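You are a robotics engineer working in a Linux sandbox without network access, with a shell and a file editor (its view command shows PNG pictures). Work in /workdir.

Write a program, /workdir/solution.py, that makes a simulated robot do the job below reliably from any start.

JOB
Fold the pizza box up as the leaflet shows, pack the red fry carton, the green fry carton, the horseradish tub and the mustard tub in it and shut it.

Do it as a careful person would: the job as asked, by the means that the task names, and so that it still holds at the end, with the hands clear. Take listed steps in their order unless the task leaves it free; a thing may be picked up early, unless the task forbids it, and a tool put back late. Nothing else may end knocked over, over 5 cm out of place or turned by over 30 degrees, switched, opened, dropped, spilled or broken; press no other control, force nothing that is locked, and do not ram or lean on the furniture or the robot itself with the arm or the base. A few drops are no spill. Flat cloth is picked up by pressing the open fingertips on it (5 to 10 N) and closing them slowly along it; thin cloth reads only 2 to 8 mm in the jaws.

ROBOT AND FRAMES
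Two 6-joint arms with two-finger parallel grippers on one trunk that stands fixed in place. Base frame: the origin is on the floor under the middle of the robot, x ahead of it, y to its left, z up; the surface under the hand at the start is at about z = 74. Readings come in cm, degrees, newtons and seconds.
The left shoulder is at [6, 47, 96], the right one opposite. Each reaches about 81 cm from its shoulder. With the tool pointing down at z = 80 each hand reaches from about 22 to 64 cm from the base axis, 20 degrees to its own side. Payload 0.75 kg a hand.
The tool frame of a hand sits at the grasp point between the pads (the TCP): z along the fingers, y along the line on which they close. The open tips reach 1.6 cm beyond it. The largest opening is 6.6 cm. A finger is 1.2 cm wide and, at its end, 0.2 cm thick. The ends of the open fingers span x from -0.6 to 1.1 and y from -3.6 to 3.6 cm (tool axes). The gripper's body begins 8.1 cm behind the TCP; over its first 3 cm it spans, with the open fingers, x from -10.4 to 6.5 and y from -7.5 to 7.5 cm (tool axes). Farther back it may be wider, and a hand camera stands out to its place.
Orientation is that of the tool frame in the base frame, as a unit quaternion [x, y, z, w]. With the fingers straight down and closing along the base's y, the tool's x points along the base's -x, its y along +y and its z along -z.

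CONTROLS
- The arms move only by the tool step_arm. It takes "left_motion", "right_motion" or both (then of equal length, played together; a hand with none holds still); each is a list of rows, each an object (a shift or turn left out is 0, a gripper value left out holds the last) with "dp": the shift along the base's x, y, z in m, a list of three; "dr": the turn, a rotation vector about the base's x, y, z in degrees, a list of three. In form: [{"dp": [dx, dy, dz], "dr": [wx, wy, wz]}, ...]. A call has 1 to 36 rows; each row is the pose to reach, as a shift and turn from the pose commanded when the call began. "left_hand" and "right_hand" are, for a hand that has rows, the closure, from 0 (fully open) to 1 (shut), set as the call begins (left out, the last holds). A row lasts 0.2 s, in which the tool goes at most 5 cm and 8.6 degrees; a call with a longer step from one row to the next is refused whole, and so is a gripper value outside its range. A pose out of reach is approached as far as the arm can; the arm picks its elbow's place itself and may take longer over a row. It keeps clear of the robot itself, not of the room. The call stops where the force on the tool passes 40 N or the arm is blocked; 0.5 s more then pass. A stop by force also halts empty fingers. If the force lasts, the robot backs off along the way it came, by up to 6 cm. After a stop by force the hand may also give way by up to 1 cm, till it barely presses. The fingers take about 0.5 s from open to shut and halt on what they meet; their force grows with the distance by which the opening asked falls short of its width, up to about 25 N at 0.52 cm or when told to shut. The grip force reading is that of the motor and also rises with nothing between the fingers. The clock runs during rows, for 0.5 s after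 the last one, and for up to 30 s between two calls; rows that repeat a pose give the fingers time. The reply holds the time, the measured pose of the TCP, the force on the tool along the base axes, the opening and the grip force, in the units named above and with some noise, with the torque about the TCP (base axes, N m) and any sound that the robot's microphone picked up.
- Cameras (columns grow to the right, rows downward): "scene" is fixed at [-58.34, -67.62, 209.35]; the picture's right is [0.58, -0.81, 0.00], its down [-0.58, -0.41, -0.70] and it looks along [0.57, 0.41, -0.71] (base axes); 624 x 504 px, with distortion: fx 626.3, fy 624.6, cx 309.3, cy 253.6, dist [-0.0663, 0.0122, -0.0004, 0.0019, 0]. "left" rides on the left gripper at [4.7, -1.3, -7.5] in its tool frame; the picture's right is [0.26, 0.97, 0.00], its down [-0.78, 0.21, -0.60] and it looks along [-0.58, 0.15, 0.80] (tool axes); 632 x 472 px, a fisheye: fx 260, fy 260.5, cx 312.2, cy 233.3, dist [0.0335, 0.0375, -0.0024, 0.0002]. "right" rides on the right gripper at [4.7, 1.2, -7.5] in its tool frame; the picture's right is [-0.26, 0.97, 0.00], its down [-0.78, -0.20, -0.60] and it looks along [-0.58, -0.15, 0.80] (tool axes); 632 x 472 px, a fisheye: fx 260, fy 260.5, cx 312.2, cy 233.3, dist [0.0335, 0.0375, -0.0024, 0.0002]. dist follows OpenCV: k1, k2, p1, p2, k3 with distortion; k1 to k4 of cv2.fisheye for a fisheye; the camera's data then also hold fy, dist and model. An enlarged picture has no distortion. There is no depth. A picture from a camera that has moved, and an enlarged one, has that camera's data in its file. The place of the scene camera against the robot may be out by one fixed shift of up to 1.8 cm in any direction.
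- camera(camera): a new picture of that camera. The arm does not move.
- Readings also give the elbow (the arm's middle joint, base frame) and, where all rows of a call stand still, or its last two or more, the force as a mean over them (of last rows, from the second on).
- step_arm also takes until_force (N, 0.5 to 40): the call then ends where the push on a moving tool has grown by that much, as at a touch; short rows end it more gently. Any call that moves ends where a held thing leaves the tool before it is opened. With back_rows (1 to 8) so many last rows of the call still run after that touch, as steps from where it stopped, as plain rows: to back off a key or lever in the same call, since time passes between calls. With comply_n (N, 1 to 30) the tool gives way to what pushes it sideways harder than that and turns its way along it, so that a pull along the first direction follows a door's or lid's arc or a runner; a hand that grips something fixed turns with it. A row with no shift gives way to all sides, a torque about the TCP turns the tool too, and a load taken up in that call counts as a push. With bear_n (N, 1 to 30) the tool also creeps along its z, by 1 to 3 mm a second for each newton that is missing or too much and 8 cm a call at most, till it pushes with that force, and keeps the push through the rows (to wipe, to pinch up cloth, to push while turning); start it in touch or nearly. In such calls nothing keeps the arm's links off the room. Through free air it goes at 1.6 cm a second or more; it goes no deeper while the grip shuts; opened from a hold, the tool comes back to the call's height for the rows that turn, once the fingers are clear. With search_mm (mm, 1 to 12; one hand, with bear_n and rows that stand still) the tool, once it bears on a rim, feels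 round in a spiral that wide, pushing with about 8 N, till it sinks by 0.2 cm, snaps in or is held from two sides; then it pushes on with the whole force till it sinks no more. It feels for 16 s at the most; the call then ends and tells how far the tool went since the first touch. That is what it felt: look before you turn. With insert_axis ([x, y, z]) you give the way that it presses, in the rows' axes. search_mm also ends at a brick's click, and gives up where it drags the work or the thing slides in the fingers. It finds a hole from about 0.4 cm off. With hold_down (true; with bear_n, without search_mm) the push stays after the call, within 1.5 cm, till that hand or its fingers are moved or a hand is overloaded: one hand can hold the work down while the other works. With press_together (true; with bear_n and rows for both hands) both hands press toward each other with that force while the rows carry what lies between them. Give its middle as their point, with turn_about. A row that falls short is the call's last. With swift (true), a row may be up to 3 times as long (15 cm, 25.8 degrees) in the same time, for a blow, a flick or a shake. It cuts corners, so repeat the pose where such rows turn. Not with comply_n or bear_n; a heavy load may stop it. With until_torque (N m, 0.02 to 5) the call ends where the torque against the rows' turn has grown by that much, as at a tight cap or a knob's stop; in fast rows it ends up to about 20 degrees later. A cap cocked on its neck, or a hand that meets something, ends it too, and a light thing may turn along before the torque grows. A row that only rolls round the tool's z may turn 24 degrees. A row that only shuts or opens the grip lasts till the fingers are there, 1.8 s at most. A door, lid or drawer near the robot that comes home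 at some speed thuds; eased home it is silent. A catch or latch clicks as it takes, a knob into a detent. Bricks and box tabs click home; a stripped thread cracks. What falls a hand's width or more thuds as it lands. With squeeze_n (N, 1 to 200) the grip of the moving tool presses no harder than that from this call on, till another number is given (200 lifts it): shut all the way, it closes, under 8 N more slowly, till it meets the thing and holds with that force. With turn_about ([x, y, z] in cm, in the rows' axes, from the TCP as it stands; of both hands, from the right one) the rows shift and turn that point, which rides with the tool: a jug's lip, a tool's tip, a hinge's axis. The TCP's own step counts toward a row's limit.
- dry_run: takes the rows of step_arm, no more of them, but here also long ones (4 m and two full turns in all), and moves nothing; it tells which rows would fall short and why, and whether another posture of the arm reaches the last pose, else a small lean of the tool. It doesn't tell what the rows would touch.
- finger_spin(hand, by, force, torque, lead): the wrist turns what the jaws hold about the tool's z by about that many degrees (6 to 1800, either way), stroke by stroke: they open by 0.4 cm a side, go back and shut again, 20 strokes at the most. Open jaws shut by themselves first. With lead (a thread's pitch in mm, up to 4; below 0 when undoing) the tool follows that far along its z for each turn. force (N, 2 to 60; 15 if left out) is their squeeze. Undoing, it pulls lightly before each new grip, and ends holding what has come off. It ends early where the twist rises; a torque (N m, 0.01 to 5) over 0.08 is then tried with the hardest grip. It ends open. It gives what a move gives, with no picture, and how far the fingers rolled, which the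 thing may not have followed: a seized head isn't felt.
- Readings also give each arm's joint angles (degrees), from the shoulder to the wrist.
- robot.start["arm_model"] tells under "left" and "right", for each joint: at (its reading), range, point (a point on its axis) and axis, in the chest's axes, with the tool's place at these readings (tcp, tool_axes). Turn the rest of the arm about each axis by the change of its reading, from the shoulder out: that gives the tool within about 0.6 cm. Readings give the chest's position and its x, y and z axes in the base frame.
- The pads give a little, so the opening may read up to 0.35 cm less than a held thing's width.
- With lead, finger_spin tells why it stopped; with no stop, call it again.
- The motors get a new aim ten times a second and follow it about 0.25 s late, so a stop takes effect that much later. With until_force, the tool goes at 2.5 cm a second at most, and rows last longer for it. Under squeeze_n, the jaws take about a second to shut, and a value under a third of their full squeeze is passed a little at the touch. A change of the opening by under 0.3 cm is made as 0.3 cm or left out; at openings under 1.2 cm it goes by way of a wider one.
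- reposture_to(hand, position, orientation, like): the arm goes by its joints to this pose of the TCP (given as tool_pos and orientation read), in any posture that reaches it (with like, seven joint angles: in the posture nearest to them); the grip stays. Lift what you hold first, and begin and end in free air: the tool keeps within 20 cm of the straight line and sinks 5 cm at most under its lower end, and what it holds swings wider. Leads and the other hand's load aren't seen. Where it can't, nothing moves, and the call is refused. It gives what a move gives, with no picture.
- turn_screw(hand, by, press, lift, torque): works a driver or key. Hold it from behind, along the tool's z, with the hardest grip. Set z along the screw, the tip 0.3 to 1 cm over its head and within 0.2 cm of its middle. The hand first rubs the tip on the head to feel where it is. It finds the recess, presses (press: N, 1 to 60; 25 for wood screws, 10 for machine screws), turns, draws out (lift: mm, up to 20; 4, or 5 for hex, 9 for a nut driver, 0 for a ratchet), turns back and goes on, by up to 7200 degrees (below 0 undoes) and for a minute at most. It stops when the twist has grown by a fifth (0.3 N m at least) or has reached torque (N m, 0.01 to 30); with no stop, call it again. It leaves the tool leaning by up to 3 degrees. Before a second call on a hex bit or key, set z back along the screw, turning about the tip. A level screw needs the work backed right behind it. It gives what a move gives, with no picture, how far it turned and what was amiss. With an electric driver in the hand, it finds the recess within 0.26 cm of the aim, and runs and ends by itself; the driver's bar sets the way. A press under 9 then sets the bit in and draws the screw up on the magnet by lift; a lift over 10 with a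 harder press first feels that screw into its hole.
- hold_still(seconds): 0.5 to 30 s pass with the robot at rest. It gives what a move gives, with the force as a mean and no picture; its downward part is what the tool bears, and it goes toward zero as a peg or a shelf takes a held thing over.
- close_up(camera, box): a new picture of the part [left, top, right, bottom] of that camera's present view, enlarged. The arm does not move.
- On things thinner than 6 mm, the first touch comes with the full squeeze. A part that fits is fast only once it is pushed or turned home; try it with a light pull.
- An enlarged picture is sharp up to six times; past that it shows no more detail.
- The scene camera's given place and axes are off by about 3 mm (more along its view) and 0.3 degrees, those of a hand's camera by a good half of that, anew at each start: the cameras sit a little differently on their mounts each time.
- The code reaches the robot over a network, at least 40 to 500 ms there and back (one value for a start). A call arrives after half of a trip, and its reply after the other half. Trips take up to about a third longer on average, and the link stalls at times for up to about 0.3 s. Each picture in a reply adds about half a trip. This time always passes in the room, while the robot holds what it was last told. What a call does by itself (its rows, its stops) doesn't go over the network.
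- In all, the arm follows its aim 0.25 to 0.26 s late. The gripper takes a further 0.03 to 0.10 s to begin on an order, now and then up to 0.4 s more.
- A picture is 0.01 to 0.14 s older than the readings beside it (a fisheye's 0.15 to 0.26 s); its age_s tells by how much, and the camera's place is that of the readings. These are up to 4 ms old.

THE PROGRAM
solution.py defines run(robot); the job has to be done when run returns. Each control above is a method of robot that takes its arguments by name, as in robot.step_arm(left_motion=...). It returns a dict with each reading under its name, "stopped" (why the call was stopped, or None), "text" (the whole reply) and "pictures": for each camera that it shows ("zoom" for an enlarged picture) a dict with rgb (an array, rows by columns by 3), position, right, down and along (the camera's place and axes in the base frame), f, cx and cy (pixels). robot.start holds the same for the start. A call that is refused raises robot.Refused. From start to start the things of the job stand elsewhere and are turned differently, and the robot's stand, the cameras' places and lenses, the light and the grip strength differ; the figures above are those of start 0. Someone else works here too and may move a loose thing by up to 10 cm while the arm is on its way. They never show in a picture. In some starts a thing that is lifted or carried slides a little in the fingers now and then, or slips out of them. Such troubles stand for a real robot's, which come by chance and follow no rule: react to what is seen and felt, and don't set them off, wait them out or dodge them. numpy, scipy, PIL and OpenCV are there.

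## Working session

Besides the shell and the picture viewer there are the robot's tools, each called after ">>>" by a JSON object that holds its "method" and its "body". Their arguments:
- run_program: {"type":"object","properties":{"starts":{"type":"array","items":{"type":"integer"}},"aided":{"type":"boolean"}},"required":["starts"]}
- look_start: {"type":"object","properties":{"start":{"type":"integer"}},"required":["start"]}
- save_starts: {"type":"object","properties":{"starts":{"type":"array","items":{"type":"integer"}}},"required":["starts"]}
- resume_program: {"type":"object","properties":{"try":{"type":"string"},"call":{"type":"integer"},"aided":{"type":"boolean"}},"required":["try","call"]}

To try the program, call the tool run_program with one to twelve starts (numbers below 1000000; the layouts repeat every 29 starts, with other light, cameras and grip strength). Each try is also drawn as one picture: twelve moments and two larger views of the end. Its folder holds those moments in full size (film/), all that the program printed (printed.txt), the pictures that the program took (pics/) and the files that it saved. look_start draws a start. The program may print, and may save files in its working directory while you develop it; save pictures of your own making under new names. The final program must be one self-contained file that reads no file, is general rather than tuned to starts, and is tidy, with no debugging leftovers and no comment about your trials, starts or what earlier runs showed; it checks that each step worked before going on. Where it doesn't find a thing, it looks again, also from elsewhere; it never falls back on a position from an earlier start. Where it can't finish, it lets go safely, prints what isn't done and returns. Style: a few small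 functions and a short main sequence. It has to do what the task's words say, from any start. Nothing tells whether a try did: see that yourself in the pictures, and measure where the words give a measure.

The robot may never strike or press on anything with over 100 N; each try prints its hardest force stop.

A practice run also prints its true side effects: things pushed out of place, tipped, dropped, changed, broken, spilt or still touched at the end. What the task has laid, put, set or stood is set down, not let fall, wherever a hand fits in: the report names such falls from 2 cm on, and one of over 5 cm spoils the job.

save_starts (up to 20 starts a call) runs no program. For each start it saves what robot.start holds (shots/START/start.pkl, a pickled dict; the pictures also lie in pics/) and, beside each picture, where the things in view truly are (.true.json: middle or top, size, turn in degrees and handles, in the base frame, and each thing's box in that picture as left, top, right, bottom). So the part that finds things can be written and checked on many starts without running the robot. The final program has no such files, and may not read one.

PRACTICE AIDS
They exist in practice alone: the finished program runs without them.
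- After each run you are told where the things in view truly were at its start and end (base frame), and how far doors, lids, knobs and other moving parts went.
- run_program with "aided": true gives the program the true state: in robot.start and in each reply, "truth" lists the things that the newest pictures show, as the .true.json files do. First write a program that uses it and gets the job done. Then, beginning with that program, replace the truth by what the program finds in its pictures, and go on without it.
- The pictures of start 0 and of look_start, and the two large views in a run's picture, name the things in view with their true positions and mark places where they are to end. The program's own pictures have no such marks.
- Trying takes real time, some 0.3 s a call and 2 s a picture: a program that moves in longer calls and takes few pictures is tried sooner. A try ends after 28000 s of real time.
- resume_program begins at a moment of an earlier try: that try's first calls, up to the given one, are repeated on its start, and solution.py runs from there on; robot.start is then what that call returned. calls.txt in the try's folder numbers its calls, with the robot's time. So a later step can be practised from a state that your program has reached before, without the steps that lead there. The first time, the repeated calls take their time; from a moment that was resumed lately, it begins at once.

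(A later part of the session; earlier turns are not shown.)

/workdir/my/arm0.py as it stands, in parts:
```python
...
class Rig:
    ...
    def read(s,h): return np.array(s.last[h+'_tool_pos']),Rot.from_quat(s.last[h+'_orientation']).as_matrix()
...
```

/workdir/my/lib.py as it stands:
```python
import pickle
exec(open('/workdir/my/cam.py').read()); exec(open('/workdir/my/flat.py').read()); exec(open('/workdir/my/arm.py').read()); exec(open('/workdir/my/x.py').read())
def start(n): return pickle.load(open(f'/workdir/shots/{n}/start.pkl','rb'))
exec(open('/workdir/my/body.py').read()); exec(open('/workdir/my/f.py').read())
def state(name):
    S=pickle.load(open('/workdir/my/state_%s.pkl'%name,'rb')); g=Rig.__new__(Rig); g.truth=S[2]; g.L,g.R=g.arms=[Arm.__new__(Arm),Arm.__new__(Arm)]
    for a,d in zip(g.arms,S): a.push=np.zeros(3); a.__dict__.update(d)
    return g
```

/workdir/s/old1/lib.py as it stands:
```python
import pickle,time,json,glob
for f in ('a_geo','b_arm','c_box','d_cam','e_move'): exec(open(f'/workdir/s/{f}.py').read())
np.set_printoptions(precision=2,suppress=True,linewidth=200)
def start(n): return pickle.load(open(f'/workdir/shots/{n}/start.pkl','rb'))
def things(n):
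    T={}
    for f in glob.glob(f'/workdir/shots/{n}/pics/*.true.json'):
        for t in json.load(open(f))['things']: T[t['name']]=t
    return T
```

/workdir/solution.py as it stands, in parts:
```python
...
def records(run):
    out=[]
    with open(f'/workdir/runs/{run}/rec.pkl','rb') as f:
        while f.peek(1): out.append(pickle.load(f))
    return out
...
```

```bash
cd /workdir/s; sed -n '/fold_wing/,$p' ../runs/076_start1/res.txt | cut -c1-190
```

```text
-- 357 fold_wing ('wing', 1)
hold (240, 15, 1)
  seen off 362 [ 0.41 -0.07 -0.26] 0.92
bend ('wing', 1) (1, 10, 4.6)
  seen off 369 [ 0.46 -0.11 -0.35] 0.94
[373 711s] pinched 0.16 | 39.9 10.9 74.1 -177.0  back=35
[374 718s] rolled 0.2 [-8. -6.  2.] | 39.9 10.9 74.1 -177.0  back=39 lid=-8 flap=-18 W+=124
  seen off 379 [ 0.43 -0.1  -0.18] 0.95
[379 726s] bent | 40.0 10.9 74.1 -177.0  flap=3 W+=70
crimp ('wing', 1) (1, 25)
  seen off 383 [ 0.44 -0.1  -0.22] 0.92
[387 742s] biting | 40.0 10.9 74.1 -177.0  back=49 lid=-0 W+=76
[388 743s] biting | 40.0 10.9 74.1 -177.0  back=51 W+=70
[389 748s] shut 0.0 [-0. -1. -6.] | 40.0 10.9 74.1 -177.0  back=45
  seen off 393 [ 0.46 -0.12 -0.19] 0.95
[393 752s] NOT DONE fold_wing ('wing', 1) | 40.0 10.9 74.1 -177.0  back=36
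crimp ('wing', 1) (1, 5)
  seen off 398 [ 0.47 -0.12 -0.15] 0.94
[402 769s] biting | 40.0 10.9 74.1 -177.0  back=44 W+=89
[403 771s] biting | 40.0 10.9 74.1 -177.0  W+=120
[404 775s] shut 0.6 [-10.  -5.   3.] | 40.2 11.1 74.1 -175.0  back=47 lid=-8 W+=172
  seen off 408 [ 0.42 -0.16 -0.34] 0.94
[408 779s] DONE fold_wing ('wing', 1) | 40.2 11.1 74.1 -175.0  back=37 W+=99
-- 408 fold_wing ('wing', -1)
bend ('wing', -1) (1, 10, -4.6)
  seen off 412 [ 0.51 -0.14 -0.31] 0.93
[416 798s] pinched 0.2 | 40.1 11.1 74.1 -175.0  lid=-2
[417 806s] rolled 0.2 [ 9.  3. -3.] | 40.1 11.1 74.1 -175.0  flap=-15 W-=127
  seen off 422 [ 0.49 -0.18 -0.68] 0.92
[422 814s] bent | 40.1 11.1 74.1 -175.0  lid=-4 flap=3 W-=71
crimp ('wing', -1) (-1, 25)
  seen off 426 [ 0.49 -0.14 -0.47] 0.93
[430 833s] biting | 40.1 11.1 74.1 -175.0  back=42 lid=-1 W-=89
[431 834s] biting | 40.0 11.0 74.1 -176.0  W-=119
[432 839s] shut 0.6 [15.  2.  0.] | 39.9 10.9 74.1 -177.0  back=44 lid=-6 W-=172
  seen off 436 [ 0.51 -0.13 -0.05] 0.95
[436 843s] DONE fold_wing ('wing', -1) | 39.9 10.9 74.1 -177.0  back=38 W-=99
-- 436 fold_flap flap
hold (240, 15, 1)
  seen off 441 [ 0.5  -0.1  -0.02] 0.95
bend flap (1, 70, 0)
  seen off 447 [ 0.42 -0.14 -0.04] 0.94
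[451 870s] pinched 0.16 | 40.0 10.9 74.1 -177.0 
[452 877s] rolled 0.16 [ -7. -11.   3.] | 40.0 10.8 74.1 -177.0  lid=1 flap=115
  seen off 457 [ 0.46 -0.11 -0.27] 0.88
[457 883s] DONE fold_flap flap | 40.0 10.8 74.1 -177.0  flap=64
-- 457 pack red fry carton
slide left (array([0. , 0. , 0.4]), 30, 0, -1)
  seen off 463 [ 0.45 -0.14 -0.34] 0.91
  seen off 470 [ 0.52 -0.08 -0.86] 0.66
[470 910s] dragged | 35.6 4.4 74.1 -174.0  back=32
find red fry carton 0.84 [ 38.8 -37.3 170. ]
   true [38.6, -37.2, 75.2]  in box [ 1.36 41.69  0.  ] off [ 0.2 -0.1  1. ] 
transfer red fry carton (180, 180, 0, 1) [37.16 -8.67 96.55]
[478 934s] gripped 5.04 | 35.6 4.4 74.1 -174.0  lid=-2
[480 945s] over 4.88 | 35.6 4.4 74.1 -174.0 
  seen off 485 [ 0.48 -0.11 -0.55] 0.72
slipped red fry carton 0.72 [ 0.6  -0.15  0.  ] 0.5824379791698225
find red fry carton 0.8 [35.83  0.83  6.  ]
   true [35.5, 0.8, 75.5]  in box [0.48 3.57 0.3 ] off [0.33 0.03 1.  ] 
[492 962s] set down True | 35.6 4.4 74.1 -174.0 
shove (10, -1)
  seen off 497 [ 0.49 -0.07 -0.71] 0.73
  seen off 504 [ 0.51 -0.09 -0.77] 0.74
find red fry carton 0.72 [36.3  -2.04  4.  ]
   true [35.8, -1.8, 75.5]  in box [0.45 6.19 0.3 ] off [ 0.5  -0.24 -2.  ] 
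[506 987s] shoved | 35.6 4.4 74.1 -174.0  BE+=92
[506 987s] DONE pack red fry carton | 35.6 4.4 74.1 -174.0 
-- 506 pack green fry carton
find green fry carton 0.44 [ 55.7 -30.3  24. ]
   true [54.6, -25.7, 75.2]  in box [-15.75  31.92   0.  ] off [ 1.1 -4.6 -2. ] 
find green fry carton 0.5 [ 54.5 -26.3  24. ]
   true [54.6, -25.7, 75.2]  in box [-15.75  31.92   0.  ] off [-0.1 -0.6 -2. ] 
find green fry carton 0.85 [ 54.5 -25.9  26. ]
   true [54.6, -25.7, 75.2]  in box [-15.75  31.92   0.  ] off [-0.1 -0.2  0. ] 
transfer green fry carton (180, 0, 10, -1) [ 54.25 -10.35  91.57]
[520 1012s] gripped 5.12 | 35.6 4.4 74.1 -174.0 
[521 1019s] over 5.12 | 35.6 4.4 74.1 -174.0 
  seen off 526 [ 0.46 -0.13 -0.49] 0.77
slipped green fry carton 0.67 [ 0.45 -0.    0.  ] 0.44857638516450676
find green fry carton 0.73 [36.42  5.41  4.  ]
   true [35.9, 5.6, 75.5]  in box [-0.42 -1.16  0.3 ] off [ 0.52 -0.19 -1.  ] 
[533 1036s] set down True | 35.6 4.4 74.1 -174.0 
shove (10, -1)
  seen off 538 [ 0.48 -0.11 -0.7 ] 0.71
  seen off 545 [ 0.49 -0.1  -0.68] 0.75
find green fry carton 0.65 [36.81  3.42  6.  ]
   true [36.2, 3.6, 75.5]  in box [-0.51  0.86  0.3 ] off [ 0.61 -0.18  0.  ] 
[547 1061s] shoved | 35.6 4.4 74.1 -174.0 
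[547 1061s] DONE pack green fry carton | 35.6 4.4 74.1 -174.0 
-- 547 pack horseradish tub
find horseradish tub 0.51 [42.7 42.7  0. ]
   true [42.1, 42.7, 75.3]  in box [-10.47 -37.41   0.  ] off [0.6 0.  0. ] 
transfer horseradish tub (120, 180, 0, -1) [40.22 17.55 84.05]
[554 1076s] gripped 4.56 | 35.6 4.4 74.1 -174.0 
[555 1082s] over 4.56 | 35.6 4.4 74.1 -174.0 
  seen off 559 [ 0.5  -0.09 -0.35] 0.72
slipped horseradish tub 0.23 [-4.5  -1.95  0.  ] 1.5174078443646801
find horseradish tub 0.55 [39.32  8.72  0.  ]
   true [38.8, 9.3, 75.6]  in box [-3.69 -4.54  0.3 ] off [ 0.52 -0.58  0.  ] 
[565 1095s] set down True | 35.6 4.4 74.1 -174.0 
[565 1095s] DONE pack horseradish tub | 35.6 4.4 74.1 -174.0 
-- 565 pack mustard tub
room mustard tub [66.  34.5] [59.  36.5]
slide left (array([0. , 0. , 2.7]), 165, 20, -1)
find mustard tub 0.66 [66.4 35.1  0. ]
   true [65.9, 35.0, 75.3]  in box [-33.33 -27.27   0.  ] off [0.5 0.1 0. ] 
find mustard tub 0.87 [59.2 36.7  0. ]
   true [58.5, 36.5, 75.3]  in box [-26.13 -29.53   0.  ] off [0.7 0.2 0. ] 
find mustard tub 0.94 [59.2 36.5  0. ]
   true [58.5, 36.5, 75.3]  in box [-26.13 -29.53   0.  ] off [ 0.7 -0.   0. ] 
transfer mustard tub (300, 0, 0, 1) [38.81 15.48 84.05]
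[582 1126s] gripped 4.6 | 35.6 4.4 74.1 -174.0 
[583 1132s] over 4.6 | 35.6 4.4 74.1 -174.0 
  seen off 588 [ 0.48 -0.11 -0.71] 0.71
slipped mustard tub 0.57 [-0.   -0.15  0.  ] 0.1492102898626215
find mustard tub 0.76 [32.14  8.62  0.  ]
   true [31.8, 8.8, 75.6]  in box [ 3.32 -4.77  0.3 ] off [ 0.34 -0.18  0.  ] 
[595 1147s] set down True | 35.6 4.4 74.1 -174.0 
[595 1147s] DONE pack mustard tub | 35.6 4.4 74.1 -174.0 
-- 595 shut lid
hold (270, 25, -1)
  seen off 599 [ 0.47 -0.11 -0.57] 0.75
shut (-1, 0)
  seen off 606 [ 0.47 -0.16 -0.53] 0.78
  seen off 615 [ 0.53 -0.2   0.12] 0.53 back 90/6 lid 66/134 W+ 99/165 BE+ 96/112 W- 99/165 BE- 91/112
[615 1184s] let go | 36.0 5.0 74.1 -174.0  back=6 lid=134 W+=165 BE+=112 W-=165 BE-=112
tuck (1, 0)
STOP stopped in row 4 (right hand): the force on the tool passed its limit at 40 N (the readings are from after the
  seen off 629 [ 0.51 -0.16  0.49] 0.51 flap 86/64
[629 1217s] DONE shut lid | 36.1 5.4 74.1 -174.0  back=13 lid=85 W+=98 BE+=99 W-=100 BE-=93
```

```bash
cd /workdir/s; for r in 071 072 063 061; do echo == $r; cat ../runs/${r}_start10/res.txt | cut -c1-200 | tail -22; done; grep -n -A32 "def lower_lid" old1/*.py | cut -c1-200 | head -60
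```

```text
== 071
hold front (270, 35, 1)
[5 553s] held | 37.5 14.4 74.1 180.0  front=90 top=81 inner=98 back=33 flap=63 S+=90 W+=99 FE+=90 BE+=100 S-=89 W-=98 FE-=90 BE-=93
shut (-1, 0)
[14 573s] shutting [-5. -6.  6.] | 37.5 14.4 74.2 180.0  back=91 lid=7
[17 577s] shutting [ -5. -10.   3.] | 37.5 14.4 74.1 180.0  lid=60 BE-=95
[21 581s] let go | 37.4 14.5 74.1 179.0 
tuck (-1, 20)
[28 593s] flap in [-3.  4.  3.] | 37.4 14.4 74.1 179.0  back=86 lid=68 flap=92 BE-=93
[31 598s] lowered [-6.  9. 18.] | 37.5 14.1 74.1 179.0  lid=81 flap=76 BE+=89 BE-=89
[34 601s] tucked | 37.2 14.1 74.1 179.0  back=89 flap=64
[37 609s] pressed [-3. -5. 12.] | 37.2 14.0 74.1 179.0  back=90 lid=87 flap=34 BE+=92 BE-=92
[40 612s] left | 36.7 13.7 74.1 180.0  back=57 lid=56 flap=50 BE-=88
[43 624s] end 55.5 | 36.7 13.7 74.1 180.0 
[46 636s] end 55.5 | 36.7 13.7 74.1 180.0 
[49 648s] end 55.5 | 36.7 13.7 74.1 180.0 
== 072
hold front (270, 35, 1)
[4 552s] held | 37.5 14.4 74.1 180.0  front=90 top=81 inner=98 back=33 flap=63 S+=90 W+=99 FE+=90 BE+=100 S-=89 W-=98 FE-=90 BE-=93
shut (-1, 0)
[13 572s] shutting [-5. -7.  4.] | 37.6 14.4 74.2 180.0  back=91 lid=7
[16 576s] shutting [ -6. -10.   4.] | 37.6 14.4 74.1 180.0  lid=66 BE-=96
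[20 580s] let go | 37.5 14.5 74.1 179.0  flap=61
tuck (1, 0)
[25 591s] flap in [-3.  5.  3.] | 37.4 14.4 74.1 179.0  lid=69 flap=111 BE-=93
[28 595s] lowered [-3.  2.  3.] | 37.4 14.3 74.1 179.0  back=87 lid=82 flap=109 BE+=94
[31 598s] deeper [ 4. -2. -7.] | 37.4 14.0 74.1 179.0  lid=93 flap=87 BE+=91 BE-=91
[34 602s] tucked | 37.4 14.0 74.1 179.0 
[37 609s] pressed [-4. -8. 13.] | 37.4 14.0 74.1 179.0  back=89
[40 612s] left | 37.2 13.9 74.1 179.0 
[43 624s] end 94.2 | 37.2 13.9 74.1 179.0 
[46 636s] end 94.2 | 37.2 13.9 74.1 179.0 
[49 648s] end 94.2 | 37.2 13.9 74.1 179.0 
== 063
hold ((0, -3), 240, 15, 1)
[6 329s] held | 37.4 14.0 74.1 180.0  front=90 top=81 inner=98 S+=91 FE+=90 BE+=-29 S-=89 FE-=90 BE-=-11
ear (270, 10, -1)
[12 345s] ear top | 37.4 14.0 74.1 179.0  BE+=172
[13 348s] ear in | 37.4 14.0 74.1 179.0  BE+=100
ear (240, 30, -1)
[18 361s] ear top | 37.4 14.0 74.1 179.0  BE-=161
[19 364s] ear in | 37.4 14.0 74.1 179.0  BE-=93
saved b 40_7 at call 19
lid pry (0, -1, 0)
[24 374s] taken 5.68 | 37.4 14.0 74.1 179.0 
[25 377s] rocked 5.52 [ -8. -19.  30.] | 37.4 14.0 74.1 179.0  flap=26
[26 379s] rocked 5.15 [ -7. -17.  25.] | 37.4 14.0 74.1 179.0  flap=52
[28 383s] let go | 37.4 14.1 74.1 179.0  flap=23
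lid sweep (0, -1, -10)
[35 410s] lid up | 37.5 14.1 74.1 179.0  back=91
saved l 40_7 at call 35
ERROR Failed('no posture reaches the work') [('main', 881), ('bend', 730), ('choose', 382)]
== 061
TEXT right hand out of reach, approached as far as the arm can: row 1 (row 1: joint 5 at its end (1 is at the shoulder); short by 4.2 cm and 1.0 degrees)
TEXT right hand out of reach, approached as far as the arm can: row 1 (row 1: joint 5 at its end (1 is at the shoulder); short by 4.4 cm and 1.0 degrees)
[110 512s] about | 36.9 6.6 74.1 -180.0 
[113 513s] bite 0 6.8 6.61 [-2. -3.  3.] | 36.9 6.6 74.1 -180.0 
[116 515s] bite 32 6.6 6.61 [-2.  1. -3.] | 36.9 6.6 74.1 -180.0 
[119 517s] bite 65 5.9 5.71 [-1. -0. -4.] | 36.9 6.6 74.1 -180.0 
[122 519s] bite 98 4.8 4.51 [-0. -1. -3.] | 36.9 6.6 74.1 -180.0 
[125 521s] bite 130 3.4 3.19 [-2. -0. -3.] | 36.9 6.6 74.1 -180.0 
[128 526s] shut 0.0 [0. 1. 2.] | 36.9 6.6 74.1 -180.0 
TEXT right hand out of reach, approached as far as the arm can: row 4 (row 4: joint 5 at its end (1 is at the shoulder); short by 1.5 cm and 1.0 degrees)
[131 527s] crimped | 36.9 6.6 74.1 -180.0 
saved w 40_7 at call 131
bend flap (1, 90)
TEXT right hand out of reach, approached as far as the arm can: row 2 (row 2: joint 5 at its end (1 is at the shoulder); short by 2.2 cm and 6.0 degrees)
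TEXT right hand out of reach, approached as far as the arm can: row 1 (row 1: joint 5 at its end (1 is at the shoulder); short by 4.1 cm and 4.0 degrees)
TEXT right hand out of reach, approached as far as the arm can: row 1 (row 1: joint 5 at its end (1 is at the shoulder); short by 4.1 cm and 4.0 degrees)
TEXT right hand out of reach, approached as far as the arm can: row 1 (row 1: joint 5 at its end (1 is at the shoulder); short by 4.2 cm and 4.0 degrees)
[139 534s] pinched 0.0 | 36.9 6.6 74.1 -180.0 
[142 542s] rolled 0.0 [ 1. -4. -2.] | 36.9 6.6 74.1 -180.0 
[146 546s] bent | 36.9 6.6 74.1 -180.0 
saved fb 40_7 at call 146
ERROR Failed('no posture reaches the work') [('main', 876), ('crimp', 755), ('choose', 377)]
```

```bash
cd /workdir/s; ls ../runs/072_start10 old1 old2; grep -h -A62 "^def lower_lid" ../runs/072_start10/*.py old2/f_fold.py 2>/dev/null| cut -c1-200 | head -70; cat ../runs/072_start10/log.txt | sed -n 8,20p | cut -c1-220
```

```text
../runs/072_start10:
calls.txt
film
film.png
log.txt
pics
printed.txt
res.txt
solution.py

old1:
a_geo.py
b_arm.py
c_box.py
d_cam.py
dev.py
e_move.py
f_fold.py
fake.py
lib.py
off.py
t.py
x1.py
x2.py
x3.py

old2:
a_geo.py
b_arm.py
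c_box.py
d_cam.py
d_fit.py
dev.py
e_move.py
e_survey.py
ev.py
f_fold.py
fake.py
feas.py
g_pack.py
h_main.py
i_run.py
lib.py
off.py
pk.py
plan.py
t.py
t2.py
tr.py
x1.py
x2.py
x3.py
def lower_lid(rig, arm):
    """Pushes the lid over with one finger while the other comes to back the box; gives the poses that go on to shut it."""
    rest = rig.box.angles['back'], rig.box.angles['lid']

    def pushing(back, lid, radius, off=0.3, width=OPEN):
        tip = arc(5.31, back) + arc(radius, back + lid) + arc(off, back + lid - 90)
        return tip, max(25, np.degrees(np.arcsin(np.clip(-tip[0] / OPEN, 0, 1)))), -width / 2

    def poses(flip, tilt):
        return [astride(rig.box.crease('back'), *stop, flip, tilt) for stop in way]

    way = [pushing(*rest, 20, 5, 0), pushing(*rest, 16.5, 2.5, 0)]
    way += [pushing(back, rest[1], 16.5, 0.8, 0) for back in np.linspace(rest[0], 84, 6)] + [pushing(90, 3, 12), pushing(90, 12, 5.9)]
    way += [pushing(90, lid, 5.9) for lid in (25, 35, 45, 55, 72, 83, 89, 94)]
    _, option = choose(rig, [arm], list(product(SIGNS, range(-40, 41, 10))), poses, clutter(rig), lambda flip, tilt: abs(tilt) / 10)
    say('shut', option)
    approach(rig, arm, lambda: poses(*option)[0], 0)
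    path = poses(*option)
    rig.move(arm, path[1:8], speed=1.2)
    rig.move(arm, path[8:-3], speed=1.2, grip=OPEN, rest=1)
    return path[-3:]


def shut(rig, arm, name):
    """Lowers the lid with one hand while the other tucks the flap in behind the front wall."""
    helper = rig.other(arm)
    hold(rig, helper, (0, -9.75, 5.6), 0 * Y, 10, [{'back': 90, name: angle, 'flap': 99} for angle in (45, 60, 75, 90)], [270])
    lower, deeper, home = lower_lid(rig, arm)
    rig.held = None
    rig.move(helper, [shifted(helper.tool(), along_axes(rig.box.floor, shift)) for shift in ((0, 0, 0.6), (0, -6, 2))])
    box = observe(rig, {'back': 90, name: 67}, [helper])
    tell(rig, 'let go')
    hinge = np.array([-19.3, 0, 5.31])
    touch = carry(inv(box.crease('front')) @ box.crease('flap'), arc(3.7, box.angles['flap']))
    slope = np.degrees(np.arctan2(*(touch - hinge)[::-2])) - 0.5
    stops = [touch + (2, 0, 0.7), touch + (0.5, 0, 0.2)]
    stops += [hinge + arc(*polar) for polar in ((17, slope), (17, 4), (17.1, 1.2), (17.9, 2.2), (20, 4), (25, 9))]

    def tucking(flip, tilt):
        return [astride(box.crease('front'), tip, 25, 0, flip, tilt) for tip in stops]

    _, option = choose(rig, [helper], list(product(SIGNS, range(-40, 41, 10))), tucking, clutter(rig), lambda flip, tilt: abs(tilt) / 10)
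    say('tuck', option)
    first, *tuck = tucking(*option)
    travel(rig, helper, first, 0)
    rig.settle(helper, first)
    rig.move(helper, tuck[:2], speed=0.5, rest=2)
    rig.play({helper: helper.plan(tuck[2:4], 0.5), arm: arm.plan([lower], 0.15)}, rest=2)
    rig.play({helper: helper.plan(tuck[4:5], 0.2), arm: arm.plan([(deeper, -3 * Z)], 0.2)}, rest=2)
    rig.move(helper, tuck[5:], speed=1)
    rig.move(arm, [(home, -8 * Z)], speed=0.4, rest=25)
    rig.move(arm, [shifted(home, along_axes(box.floor, shift)) for shift in ((0, 0.3, 0.5), (0, 8, 16))])
    box = observe(rig, {'back': 88, name: 93, 'flap': 86}, [helper])
    return box.angles['back'] + box.angles[name] > 176


9 562.2 l [37.51 25.46 80.63] e[ 0.   0.2 -0.1  0.9 -0.7 -1.4] F[-2.  3. 15.] w6.55 | r [ 37.91 -20.26  81.09] e[ 0.1  0.1  0.1  0.2  0.1 -0.1] F[-4. -1.  4.] w6.61 | 
10 563.2 l [37.51 25.46 80.63] e[ 0.   0.2 -0.1  0.9 -0.7 -1.4] F[-3.  1. 16.] w6.55 | r [ 37.51 -20.36  80.9 ] e[-0.3 -0.  -0.1 -0.   0.3  0.2] F[ 4.  1. -4.] w6.61 | 
11 571.1 l [37.53 25.49 80.61] e[ 0.   0.2 -0.1  1.  -0.8 -1.5] F[-3.  2. 15.] w6.55 | r [38.43  2.49 82.91] e[ 0.7 -0.3 -0.1  0.1 -0.2 -0.8] F[-5. -7.  5.] w6.58 | 
13 572.3 l [37.53 25.49 80.61] e[ 0.   0.2 -0.1  1.  -0.8 -1.5] F[-2.  3. 15.] w6.55 | r [38.27  2.54 82.88] e[ 0.5 -0.3 -0.1  0.  -0.4 -0.4] F[-5. -7.  4.] w6.58 | 
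14 574.9 l [37.53 25.49 80.61] e[ 0.   0.2 -0.1  1.  -0.8 -1.5] F[-4.  2. 15.] w6.55 | r [38.85  6.14 81.31] e[ 1.1 -0.5  0.2  0.4 -0.2 -1.2] F[ -7. -10.   4.] w6.61 | 
16 576.4 l [37.53 25.49 80.61] e[ 0.   0.2 -0.1  1.  -0.8 -1.5] F[-4.  2. 16.] w6.55 | r [38.75  6.16 81.19] e[ 1.  -0.5  0.1  0.3 -0.2 -1. ] F[ -6. -10.   4.] w6.61 | 
17 578.0 l [37.81 25.39 81.16] e[ 0.3 -0.1 -0.   0.1  0.2  0. ] F[-0.  1. -8.] w6.58 | r [38.66  6.24 81.24] e[ 0.9 -0.4  0.2  0.3 -0.2 -0.9] F[-5. -9.  5.] w6.61 | 
18 579.2 l [37.73 31.36 82.8 ] e[ 0.2 -0.1  0.1 -0.2 -0.  -0.2] F[ 6. -2. -4.] w6.58 | r [38.69  6.28 81.3 ] e[ 0.9 -0.3  0.2  0.4 -0.2 -0.9] F[-4. -8.  4.] w6.61 | 
20 580.5 l [37.69 31.36 82.8 ] e[ 0.2 -0.1  0.1 -0.2 -0.  -0.4] F[ 5. -2. -4.] w6.58 | r [38.69  6.28 81.3 ] e[ 0.9 -0.3  0.2  0.4 -0.2 -0.9] F[-4. -8.  4.] w6.61 | 
21 584.9 l [38.1  28.02 85.94] e[ 0.1 -0.1  0.1 -0.2  0.  -0.1] F[ 0. -1.  4.] w6.58 | r [38.63  6.35 81.25] e[ 0.9 -0.3  0.2  0.3 -0.3 -0.7] F[-3. -6.  4.] w6.61 | 
22 586.1 l [38.04 28.04 85.83] e[ 0.  -0.1  0.  -0.5 -0.1 -0.2] F[ 4. -1.  1.] w0.0 | r [38.63  6.35 81.25] e[ 0.9 -0.3  0.2  0.3 -0.3 -0.7] F[-2. -6.  4.] w6.61 | 
23 589.6 l [38.57 23.35 84.18] e[ 0.7  0.5  0.   0.3 -0.2  0.8] F[-4.  5.  3.] w0.0 | r [38.61  6.32 81.23] e[ 0.8 -0.3  0.1  0.2 -0.3 -0.6] F[-4. -6.  4.] w6.61 | 
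25 590.9 l [38.57 23.35 84.18] e[ 0.7  0.5  0.   0.3 -0.2  0.8] F[-3.  5.  3.] w0.0 | r [38.61  6.32 81.23] e[ 0.8 -0.3  0.1  0.2 -0.3 -0.6] F[-3. -6.  4.] w6.61 | 
```

```bash
cd /workdir/s; grep -n -A34 "^def shut" ../runs/072_start10/solution.py | cut -c1-200; grep -n "def astride" -A4 ../runs/072_start10/solution.py; python3 - <<'E'
exec(open('lib.py').read())
R=[r for r in records('076_start1') if r['kind']=='track']
for r in R[-4:]: print(r['state']['n'],[v['picture']['k'] for v in r['views']])
E
```

```text
787:def shut(rig, arm):
788-    """One finger pushes the lid over, the other backs the box, while the other hand tucks the flap in."""
789-    box, helper = observe(rig), rig.other(arm)
790-    H, rest = box.crease('back'), (box.angles['back'], box.angles['lid'])
791-
792-    def pushing(back, lid, radius, off=0.3):
793-        tip = arc(5.31, back) + arc(radius, back + lid) + arc(off, back + lid - 90)
794-        return tip, max(25 if radius < 16 else 15, np.degrees(np.arcsin(np.clip((0.0 - tip[0]) / OPEN, 0, 1))) * (radius < 7))
795-
796-    way = [(pushing(*rest, 16.5, 2.5)[0] + 3 * X, 15), pushing(*rest, 16.5, 1.5)]
797-    way += [pushing(back, rest[1], 16.5, 0.6) for back in np.linspace(rest[0], 88, 6)] + [pushing(90, 5, 12), pushing(90, 12, 5.9)]
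798-    way += [pushing(90, lid, 5.9) for lid in (25, 35, 45, 55, 72, 83, 89, 94)]
799-
800-    def poses(flip, tilt):
801-        return [astride(H, tip, elevation, -OPEN / 2, flip, tilt) for tip, elevation in way]
802-
803-    _, option = choose(rig, [arm], list(product(FLIPS, range(-40, 41, 10))), poses, clutter(rig), lambda flip, tilt: abs(tilt) / 10)
804-    say('shut', option)
805-    first, *path = poses(*option)
806-    travel(rig, arm, first, around(rig, box), grip=OPEN)
807-    for part in (path[:9], path[9:-3]):
808-        rig.move(arm, part, speed=1.2, rest=1)
809-        observe(rig); tell(rig, 'shutting', arm.force.round())
810-    lift_off(rig, helper, 0.6)
811-    rig.move(helper, [shifted(helper.tool(helper.goal), box.frame()[:3, :3] @ (0, -6, 1.5))])
812-    box = observe(rig); tell(rig, 'let go')
813-    F, C = box.crease('front'), box.crease('flap')
814-    touch = carry(inv(F) @ C, arc(3.7, box.angles['flap']))
815-    stops = [touch + (2, 0, 0.7), touch + (0.5, 0, 0.2)] + [np.array([-19.3, 0, 5.31]) + arc(radius, angle) for radius, angle in (
816-        (17.0, np.degrees(np.arctan2(touch[2] - 5.31, touch[0] + 19.3)) - 0.5), (17.0, 4), (17.1, 1.2), (17.9, 2.2), (20, 4), (25, 9))]
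817-
818-    def tucking(flip, tilt):
819-        return [astride(F, tip, 25, 0, flip, tilt) for tip in stops]
820-
821-    _, option = choose(rig, [helper], list(product(FLIPS, range(-40, 41, 10))), tucking, clutter(rig), lambda flip, tilt: abs(tilt) / 10)
431:def astride(H, tip, elevation, offset, flip, tilt=0):
432-    """A hand across the crease H that comes from the given elevation; offset > 0 means its outer finger's tip."""
433-    return H @ hand(tip, -arc(1, elevation, np.tan(np.radians(tilt))), flip * arc(1, elevation - 90), flip * offset)
434-
435-
598 [168, 169]
605 [170, 171]
613 [172, 173]
627 [175, 176]
```

```bash
cd /workdir/s; for s in 0 3 6 8 13 17 19; do echo "== $s"; grep -E "NOT DONE|TROUBLE|STOP|ERROR" ../runs/076_start$s/res.txt | cut -c1-150 | head -14; done; echo; sed -n '/fold_wing/,$p' ../runs/076_start6/res.txt | grep -v "seen off.*0\.[89].$" | cut -c1-150
```

```text
== 0
STOP stopped in row 2 (right hand): the force on the tool passed its limit at 42 N (the readings are from after the
[431 861s] NOT DONE fold_wing ('wing', -1) | 39.0 10.3 74.1 -180.0  back=38
STOP stopped in row 4 (right hand): the force on the tool passed its limit at 40 N (the readings are from after the
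== 3
STOP stopped in row 3 (right hand): the force on the tool passed its limit at 40 N (the readings are from after the
[630 1278s] NOT DONE shut lid | 36.5 4.3 74.1 -176.0  back=13 lid=85 W+=98 BE+=98 W-=100
[670 1363s] NOT DONE shut lid | 37.3 5.5 74.1 -176.0  back=20 lid=86 W+=98 BE+=98 W-=100
[704 1439s] NOT DONE shut lid | 37.5 5.6 74.1 -176.0  back=32 lid=85 W+=100 W-=101
[740 1519s] NOT DONE shut lid | 38.1 6.1 74.1 -174.0  back=31 lid=85 W+=100 W-=101 BE-=96
== 6
STOP stopped in row 3 (right hand): the held thing left the tool; the commanded pose is now the measured one
[340 646s] NOT DONE fold_wing ('wing', 1) | 39.8 11.3 74.1 -176.0  back=37
[355 669s] NOT DONE fold_wing ('wing', 1) | 39.8 11.3 74.1 -176.0  back=36
[369 692s] NOT DONE fold_wing ('wing', 1) | 39.8 11.3 74.1 -176.0  back=36
[383 714s] NOT DONE fold_wing ('wing', 1) | 39.8 11.3 74.1 -176.0  back=36
== 8
STOP stopped in row 2 (right hand): the force on the tool passed its limit at 43 N (the readings are from after the
STOP stopped in row 2 (right hand): the force on the tool passed its limit at 40 N (the readings are from after the
[461 913s] NOT DONE fold_wing ('wing', 1) | 39.4 -10.4 74.1 -3.0  back=36 flap=-2
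[596 1158s] NOT DONE pack green fry carton | 35.9 -2.4 74.1 -4.0 
[653 1228s] TROUBLE Failed('the work does not stay in its place') [('pack', 1537), ('transfer', 1395), ('approach', 789)] | 35.9 -2.4 74.1 -4.0 
[705 1293s] TROUBLE Failed('the work does not stay in its place') [('pack', 1537), ('transfer', 1395), ('approach', 789)] | 35.9 -2.4 74.1 -4.0 
STOP stopped in row 4 (left hand): the force on the tool passed its limit at 40 N (the readings are from after the 
[804 1482s] NOT DONE shut lid | 36.4 -3.4 74.1 -5.0  back=15 lid=84 W+=100 W-=98
== 13
STOP stopped in row 4 (left hand): the force on the tool passed its limit at 44 N (the readings are from after the 
STOP stopped in row 9 (left hand): the force on the tool passed its limit at 46 N (the readings are from after the 
[254 465s] NOT DONE roll_front inner | 41.6 15.5 74.1 -177.0  front=48
[323 578s] NOT DONE roll_front inner | 40.4 13.7 74.1 -178.0  front=61 top=64 inner=35 S-=88
STOP stopped in row 4 (left hand): the force on the tool passed its limit at 51 N (the readings are from after the 
STOP stopped in row 6 (left hand): the force on the tool passed its limit at 40 N (the readings are from after the 
STOP stopped in row 4 (left hand): the force on the tool passed its limit at 47 N (the readings are from after the 
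STOP stopped in row 6 (left hand): the force on the tool passed its limit at 48 N (the readings are from after the 
STOP stopped in row 6 (left hand): the force on the tool passed its limit at 46 N (the readings are from after the 
STOP stopped in row 7 (left hand): the force on the tool passed its limit at 45 N (the readings are from after the 
STOP stopped in row 8 (left hand): the force on the tool passed its limit at 40 N (the readings are from after the 
STOP stopped in row 16 (left hand): the force on the tool passed its limit at 40 N (the readings are from after the
[353 628s] NOT DONE roll_front inner | 40.7 19.8 74.2 -178.0  front=48
STOP stopped in row 4 (left hand): the force on the tool passed its limit at 52 N (the readings are from after the 
== 17
STOP stopped in row 5 (right hand): the force on the tool passed its limit at 40 N (the readings are from after the
== 19
[629 1322s] NOT DONE shut lid | 40.7 3.9 74.1 -178.0  top=82 inner=97 back=16 lid=85 W+=99 BE+=100 W-=100
[661 1400s] NOT DONE shut lid | 41.5 5.7 74.1 -177.0  back=16 lid=86 W+=99 BE+=100 W-=99 BE-=94
[692 1476s] NOT DONE shut lid | 41.8 8.1 74.1 -176.0  lid=85 S+=91 W+=100 W-=100 BE-=95
STOP stopped in row 4 (left hand): the force on the tool passed its limit at 50 N (the readings are from after the 
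STOP stopped in row 3 (left hand): the force on the tool passed its limit at 54 N (the readings are from after the 
STOP stopped in row 3 (left hand): the force on the tool passed its limit at 50 N (the readings are from after the 
STOP stopped in row 3 (left hand): the force on the tool passed its limit at 50 N (the readings are from after the 
STOP stopped in row 3 (left hand): the force on the tool passed its limit at 49 N (the readings are from after the 
[757 1588s] TROUBLE Failed('the box does not slide') [('shut', 1305), ('hold', 936), ('drag', 998)] | 41.9 8.0 74.1 -176.0 

-- 305 fold_wing ('wing', 1)
hold (240, 15, 1)
bend ('wing', 1) (1, 10, 4.6)
[320 606s] pinched 0.2 | 39.7 11.3 74.1 -176.0  back=34
[321 614s] rolled 0.2 [-9. -9.  3.] | 39.8 11.3 74.1 -176.0  back=38 lid=-8 flap=-18 W+=124
[326 621s] bent | 39.8 11.3 74.1 -176.0  flap=3 W+=70
crimp ('wing', 1) (1, 25)
[334 636s] biting | 39.8 11.3 74.1 -176.0  back=50 lid=-0 W+=72
[335 637s] biting | 39.8 11.3 74.1 -176.0  W+=70
[336 642s] shut 0.0 [-1. -0. -6.] | 39.8 11.3 74.1 -176.0  back=44
[340 646s] NOT DONE fold_wing ('wing', 1) | 39.8 11.3 74.1 -176.0  back=37
crimp ('wing', 1) (1, 25)
[349 659s] biting | 39.8 11.3 74.1 -176.0  back=53
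[350 661s] biting | 39.8 11.3 74.1 -176.0 
[351 665s] shut 0.0 [-2. -2. -7.] | 39.8 11.3 74.1 -176.0  back=46
[355 669s] NOT DONE fold_wing ('wing', 1) | 39.8 11.3 74.1 -176.0  back=36
crimp ('wing', 1) (1, 25)
[363 682s] biting | 39.8 11.3 74.1 -176.0  back=53
[364 684s] biting | 39.8 11.3 74.1 -176.0 
[365 688s] shut 0.0 [ 0. -1. -6.] | 39.8 11.3 74.1 -176.0  back=46
[369 692s] NOT DONE fold_wing ('wing', 1) | 39.8 11.3 74.1 -176.0  back=36
crimp ('wing', 1) (1, 25)
[377 704s] biting | 39.8 11.3 74.1 -176.0  back=52
[378 706s] biting | 39.8 11.3 74.1 -176.0 
[379 710s] shut 0.0 [ 0. -2. -6.] | 39.8 11.3 74.1 -176.0  back=45
[383 714s] NOT DONE fold_wing ('wing', 1) | 39.8 11.3 74.1 -176.0  back=36
```

```bash
cd /workdir/s; sed -n '/raise_front/,$p' ../runs/076_start13/res.txt | cut -c1-170 | head -90
```

```text
-- 207 raise_front front
sweep (1, 0)
  seen off 211 [ 0.43  0.23 -0.47] 0.63
[215 403s] taken 5.78 | 41.4 10.5 74.1 -177.0 
  seen off 222 [ 0.47  0.27 -0.5 ] 0.66
[222 414s] pried True | 41.4 10.4 74.1 -177.0  inner=13
[225 425s] sweep [-1.  1.  6.] | 41.4 10.4 74.1 -177.0  front=87 top=82 inner=30
  seen off 229 [ 0.49  0.32 -0.49] 0.72 top 36/43 inner 23/15
[229 429s] DONE raise_front front | 41.4 10.4 74.1 -177.0  front=47 top=43 inner=15
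-- 229 roll_front inner
STOP stopped in row 4 (left hand): the force on the tool passed its limit at 44 N (the readings are from after the 
STOP stopped in row 9 (left hand): the force on the tool passed its limit at 46 N (the readings are from after the 
[239 446s] closed 1.05 [-1.  2.  4.] | 42.5 9.2 74.1 -178.0  front=89 top=75
[240 447s] squeezed 0.0 [-4.  1. 31.] | 42.5 8.9 74.1 -178.0  top=98 inner=27 S+=90 S-=90
[243 450s] squeezed 0.0 [-5.  5.  3.] | 41.8 14.6 74.1 -178.0  front=84 top=85 inner=33
[244 452s] pushed 16 0.0 [ 0. -2.  6.] | 41.6 15.5 74.1 -177.0  front=51 top=53 inner=21 S-=88
[247 457s] squeezed 0.0 [-6.  5.  2.] | 41.6 15.5 74.1 -177.0 
[248 459s] pushed 16 0.0 [-2. -1.  7.] | 41.6 15.5 74.1 -177.0 
  seen off 254 [ 0.57 -2.98 -0.5 ] 0.59 front 7/48 top 63/52 inner 3/21
[254 465s] NOT DONE roll_front inner | 41.6 15.5 74.1 -177.0  front=48
slide left (array([0. , 0. , 0.4]), 0, 0, -1)
  seen off 263 [ 0.58 -2.96 -0.52] 0.54 front 7/48 inner 3/21
slide right (array([ 0. , 27. ,  0.4]), 135, 0, 1)
  seen off 270 [ 0.58 -2.96 -0.5 ] 0.59
  seen off 275 [ 0.58 -2.96 -0.49] 0.59
  seen off 284 [ 0.43 -2.88 -0.6 ] 0.58
[284 513s] dragged | 40.9 12.8 74.1 -179.0 
hold (90, 35, 1)
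  seen off 290 [ 0.18 -2.9  -0.03] 0.48 front 7/47
  seen off 295 [ 0.17 -2.92  0.  ] 0.46
  seen off 301 [ 0.45 -2.94 -0.63] 0.45 front 7/47 inner 3/21
[307 556s] closed 0.0 [ 8. -9. -5.] | 40.9 12.8 74.1 -179.0  front=88 top=96 inner=53 S-=90
[308 558s] squeezed 0.0 [ 6. -9. -6.] | 40.9 12.9 74.4 -179.0 1
[309 560s] pushed 16 0.03 [-8.  5. 20.] | 40.9 12.9 74.1 -179.0 
[312 564s] squeezed 0.0 [-7.  4.  4.] | 40.9 12.9 74.1 -179.0  top=88 inner=48
[313 566s] pushed 16 0.0 [-2. -1. 17.] | 40.9 12.9 74.1 -179.0  top=92 inner=55
[316 570s] squeezed 0.0 [-6.  5.  3.] | 40.8 13.0 74.1 -179.0  top=91 inner=48
[317 572s] pushed 16 0.0 [ 2. -3. 16.] | 40.8 13.0 74.1 -179.0  inner=57
  seen off 323 [0.45 0.23 0.33] 0.84 top 75/64 inner 21/35
[323 578s] NOT DONE roll_front inner | 40.4 13.7 74.1 -178.0  front=61 top=64 inner=35 S-=88
  seen off 327 [0.32 0.25 0.55] 0.60 front 60/28 top 75/33
STOP stopped in row 4 (left hand): the force on the tool passed its limit at 51 N (the readings are from after the 
STOP stopped in row 6 (left hand): the force on the tool passed its limit at 40 N (the readings are from after the 
[333 598s] closed 1.65 [-0.  1.  4.] | 40.8 13.3 74.1 -178.0  front=90 top=76 inner=27 FE+=91
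STOP stopped in row 4 (left hand): the force on the tool passed its limit at 47 N (the readings are from after the 
[334 599s] squeezed 0.0 [-3.  1.  4.] | 40.9 12.9 74.1 -178.0  top=82
STOP stopped in row 6 (left hand): the force on the tool passed its limit at 48 N (the readings are from after the 
[335 600s] pushed 16 0.0 [-1.  1.  4.] | 41.0 12.9 74.1 -178.0  top=91 inner=35
STOP stopped in row 6 (left hand): the force on the tool passed its limit at 46 N (the readings are from after the 
[336 602s] pushed 23 0.0 [-2.  1.  4.] | 41.0 12.9 74.1 -178.0  top=93 S-=90
STOP stopped in row 7 (left hand): the force on the tool passed its limit at 45 N (the readings are from after the 
[337 604s] pushed 30 0.0 [-2.  0.  4.] | 41.0 12.8 74.1 -178.0 
STOP stopped in row 8 (left hand): the force on the tool passed its limit at 40 N (the readings are from after the 
[338 606s] pushed 37 0.0 [-3.  2.  4.] | 41.0 12.8 74.1 -178.0 
STOP stopped in row 16 (left hand): the force on the tool passed its limit at 40 N (the readings are from after the
[339 610s] pushed 44 0.0 [-0.  1.  3.] | 40.0 17.6 74.1 -176.0  front=89 top=96 inner=55 FE+=90
[342 613s] squeezed 0.0 [-6.  5.  3.] | 40.8 19.8 74.1 -178.0  front=52 top=57 inner=31 S-=88
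[343 615s] pushed 16 0.0 [ 1. -2.  9.] | 40.8 19.8 74.1 -178.0 
[346 620s] squeezed 0.0 [-6.  5.  3.] | 40.8 19.8 74.1 -178.0 
[347 622s] pushed 16 0.0 [ 2. -4. 10.] | 40.8 19.8 74.1 -178.0 
  seen off 353 [ 0.59 -2.73 -0.14] 0.42 front 55/48 inner 55/31
[353 628s] NOT DONE roll_front inner | 40.7 19.8 74.2 -178.0  front=48
slide left (array([0. , 0. , 0.4]), 0, 0, -1)
  seen off 362 [ 0.52  1.1  -0.26] 0.59 inner 55/31
  seen off 367 [ 0.52  1.07 -0.28] 0.62 inner 55/31
slide left (array([0. , 0. , 0.4]), 0, 0, -1)
  seen off 374 [ 0.53  1.07 -0.3 ] 0.61 inner 55/31
slide right (array([ 0. , 27. ,  0.4]), 135, 0, 1)
  seen off 380 [ 0.51  1.08 -0.29] 0.73 inner 55/31
  seen off 388 [ 0.48  1.19 -0.64] 0.68 inner 55/31
[388 690s] dragged | 41.3 10.0 74.1 -179.0 
slide left (array([0. , 0. , 0.4]), 0, 0, -1)
  seen off 394 [ 0.48  1.18 -0.62] 0.55 inner 55/31
slide right (array([ 0. , 27. ,  0.4]), 150, 0, 1)
  seen off 400 [ 0.48  1.19 -0.64] 0.71 inner 55/31
  seen off 406 [0.47 1.11 0.26] 0.69 inner 55/31
[406 723s] dragged | 41.0 8.6 74.2 -180.0 
hold (90, 35, 1)
  seen off 412 [0.21 0.24 0.83] 0.61 inner 55/31
  seen off 419 [0.41 0.24 0.4 ] 0.63 inner 55/31
STOP stopped in row 4 (left hand): the force on the tool passed its limit at 52 N (the readings are from after the 
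STOP stopped in row 8 (left hand): the force on the tool passed its limit at 44 N (the readings are from after the 
[424 758s] closed 1.4 [0. 0. 4.] | 41.8 7.9 74.1 -180.0  front=89 top=73
[425 760s] squeezed 0.0 [-0. -2.  2.] | 41.6 10.1 74.2 -179.0  top=96 inner=56 S-=90
[426 762s] pushed 16 0.0 [-1. -2.  8.] | 41.4 11.7 74.1 -178.0  inner=60
[429 766s] squeezed 0.0 [-6.  7.  3.] | 41.5 14.5 74.1 -179.0  front=52 top=57 inner=32 S-=88
[430 768s] pushed 16 0.0 [ 0. -2.  9.] | 41.5 14.5 74.1 -179.0 
[433 772s] squeezed 0.0 [-6.  5.  3.] | 41.5 14.5 74.1 -179.0 
[434 774s] pushed 16 0.0 [-0. -0. 11.] | 41.5 14.5 74.1 -179.0 
  seen off 440 [ 0.49 -2.76  0.31] 0.33 front 53/44 inner 56/31
```

```bash
cd /workdir/s; grep -E '^(229|23[0-9]|240) ' ../runs/076_start13/log.txt | cut -c1-130; python3 - <<'E'
exec(open('lib.py').read())
for run,lo,hi in (('076_start13',222,256),('076_start6',320,345)):
  R=[r for r in records(run) if r['kind']=='track' and lo<=r['state']['n']<=hi]
  for r in R: print(run,r['state']['n'],[v['picture']['k'] for v in r['views']])
E
grep -h -E "^\[.*(closed|sweep|raise_front)" ../runs/076*/res.txt | cut -c1-130
```

```text
229 428.6 l [42.07 15.8  86.03] e[ 0.1  0.3 -0.3  0.6  0.5  0. ] F[ 1. -1. -4.] w6.6 | r [42.33  4.   75.81] e[ 0.3  0.1  0.2 -0.3
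230 432.8 l [41.33 29.63 84.09] e[-0.   0.1  0.1  0.2 -0.2  0. ] F[ 0. -1.  3.] w6.6 | r [42.33  4.   75.81] e[ 0.3  0.1  0.2 -0.3
233 434.3 l [41.31 29.64 83.97] e[-0.   0.2  0.   0.2 -0.2  0. ] F[ 0. -1.  4.] w6.6 | r [42.33  4.   75.81] e[ 0.3  0.1  0.2 -0.3
234 436.8 l [40.87 29.61 83.77] e[-0.3  0.1 -0.2  0.2  1.1  0.1] F[ 1.  1. -4.] w6.6 | r [42.33  4.   75.81] e[ 0.3  0.1  0.2 -0.3
235 437.8 l [41.22 29.36 83.91] e[ 0.1 -0.1 -0.  -0.1 -0.3 -0.3] F[ 4. -2. -4.] w6.6 | r [42.33  4.   75.81] e[ 0.3  0.1  0.2 -0.3
236 440.7 l [41.87 19.41 81.39] e[ 0.2 -0.1  0.2 -0.2 -0.3  0.1] F[-6.  5.  2.] w6.6 | r [42.33  4.   75.81] e[ 0.3  0.1  0.2 -0.3
237 441.9 l [41.94 18.48 81.26] e[ 0.2  0.1  0.1  0.  -0.1  0.4] F[-6.  6.  2.] w4.38 | r [42.33  4.   75.81] e[ 0.3  0.1  0.2 -0.
238 443.7 l [41.95 18.01 81.17] e[ 0.3 -0.7  2.4 -0.8 -1.   0.3] F[-4.  4.  3.] w4.45 | r [42.44  4.   75.88] e[ 0.4  0.   0.3 -0.
239 446.0 l [42.97 18.19 81.38] e[ 1.4 -1.9  4.8 -3.3 -4.   0. ] F[-1.  2.  4.] w1.05 | r [42.53  3.95 75.89] e[ 0.1 -0.   0.   0.
240 447.4 l [43.06 18.05 80.88] e[ 1.4 -1.9  4.1 -3.6 -4.5 -0. ] F[-4.  1. 31.] w0.0 | r [42.53  3.95 75.89] e[0. 0. 0. 0. 0. 0.] 
076_start13 228 [66, 67]
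076_start13 232 [68, 69]
076_start13 253 [70, 71]
076_start6 325 [94, 95]
076_start6 329 [96, 97]
076_start6 339 [98, 99]
076_start6 344 [100, 101]
[255 516s] sweep [-0.  1.  6.] | 39.0 10.4 74.1 -178.0  front=86 top=78 inner=29
[259 521s] DONE raise_front front | 39.0 10.4 74.1 -178.0  front=46 top=41 inner=14
[268 540s] closed 2.42 [ 5. -9.  2.] | 39.0 10.4 74.1 -178.0  front=89 top=95 inner=66
[230 461s] sweep [-0. -1.  7.] | 39.3 10.7 74.1 -177.0  front=89 top=83 inner=28
[234 465s] DONE raise_front front | 39.3 10.7 74.1 -177.0  front=48 top=44 inner=14
[244 484s] closed 2.48 [  4. -10.   3.] | 39.3 10.7 74.1 -177.0  front=89 top=96 inner=64 S-=90
[225 425s] sweep [-1.  1.  6.] | 41.4 10.4 74.1 -177.0  front=87 top=82 inner=30
[229 429s] DONE raise_front front | 41.4 10.4 74.1 -177.0  front=47 top=43 inner=15
[239 446s] closed 1.05 [-1.  2.  4.] | 42.5 9.2 74.1 -178.0  front=89 top=75
[307 556s] closed 0.0 [ 8. -9. -5.] | 40.9 12.8 74.1 -179.0  front=88 top=96 inner=53 S-=90
[333 598s] closed 1.65 [-0.  1.  4.] | 40.8 13.3 74.1 -178.0  front=90 top=76 inner=27 FE+=91
[424 758s] closed 1.4 [0. 0. 4.] | 41.8 7.9 74.1 -180.0  front=89 top=73
[208 446s] sweep [-1. -1.  7.] | 38.6 10.0 74.1 -178.0  front=89 top=84 inner=32 S+=88 FE+=93 FE-=90
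[212 451s] DONE raise_front front | 38.6 10.0 74.1 -178.0  front=49 top=45 inner=17
[222 471s] closed 2.53 [ 2. -4.  0.] | 38.6 10.0 74.1 -178.0  front=89 top=97 inner=62 S+=90 FE+=90
[256 542s] sweep [-0.  1.  6.] | 40.9 9.7 74.1 -179.0  front=87 top=78 inner=30 FE+=91
[260 548s] DONE raise_front front | 40.9 9.7 74.1 -179.0  front=48 top=42 inner=15
[270 568s] closed 2.35 [ 2. -6.  7.] | 40.9 9.7 74.1 -179.0  front=90 top=97 inner=61 S-=90
[237 498s] sweep [1. 0. 7.] | 38.7 10.3 74.1 -179.0  front=87 top=76 inner=35 S-=87 FE-=91
[241 503s] DONE raise_front front | 38.7 10.3 74.1 -179.0  front=47 top=40 inner=17 S-=85 FE-=88
[251 524s] closed 2.28 [ 3. -6.  9.] | 38.7 10.3 74.1 -179.0  front=90 top=97 inner=62 S-=90 FE-=90
[223 434s] sweep [ 0. -2.  6.] | 39.6 10.9 74.1 -176.0  front=86 top=70 inner=33
[227 438s] DONE raise_front front | 39.6 10.9 74.1 -176.0  front=46 top=37 inner=16
[236 455s] closed 2.41 [  6. -11.  -2.] | 39.6 10.9 74.1 -176.0  front=89 top=96 inner=64 S-=90
[316 619s] sweep [2. 2. 7.] | 39.4 -10.3 74.1 -3.0  front=88 top=72 inner=30
[320 623s] DONE raise_front front | 39.4 -10.3 74.1 -3.0  front=48 top=38 inner=15
[329 642s] closed 2.4 [ 1.  8. -2.] | 39.4 -10.3 74.1 -3.0  front=89 top=96 inner=64
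```

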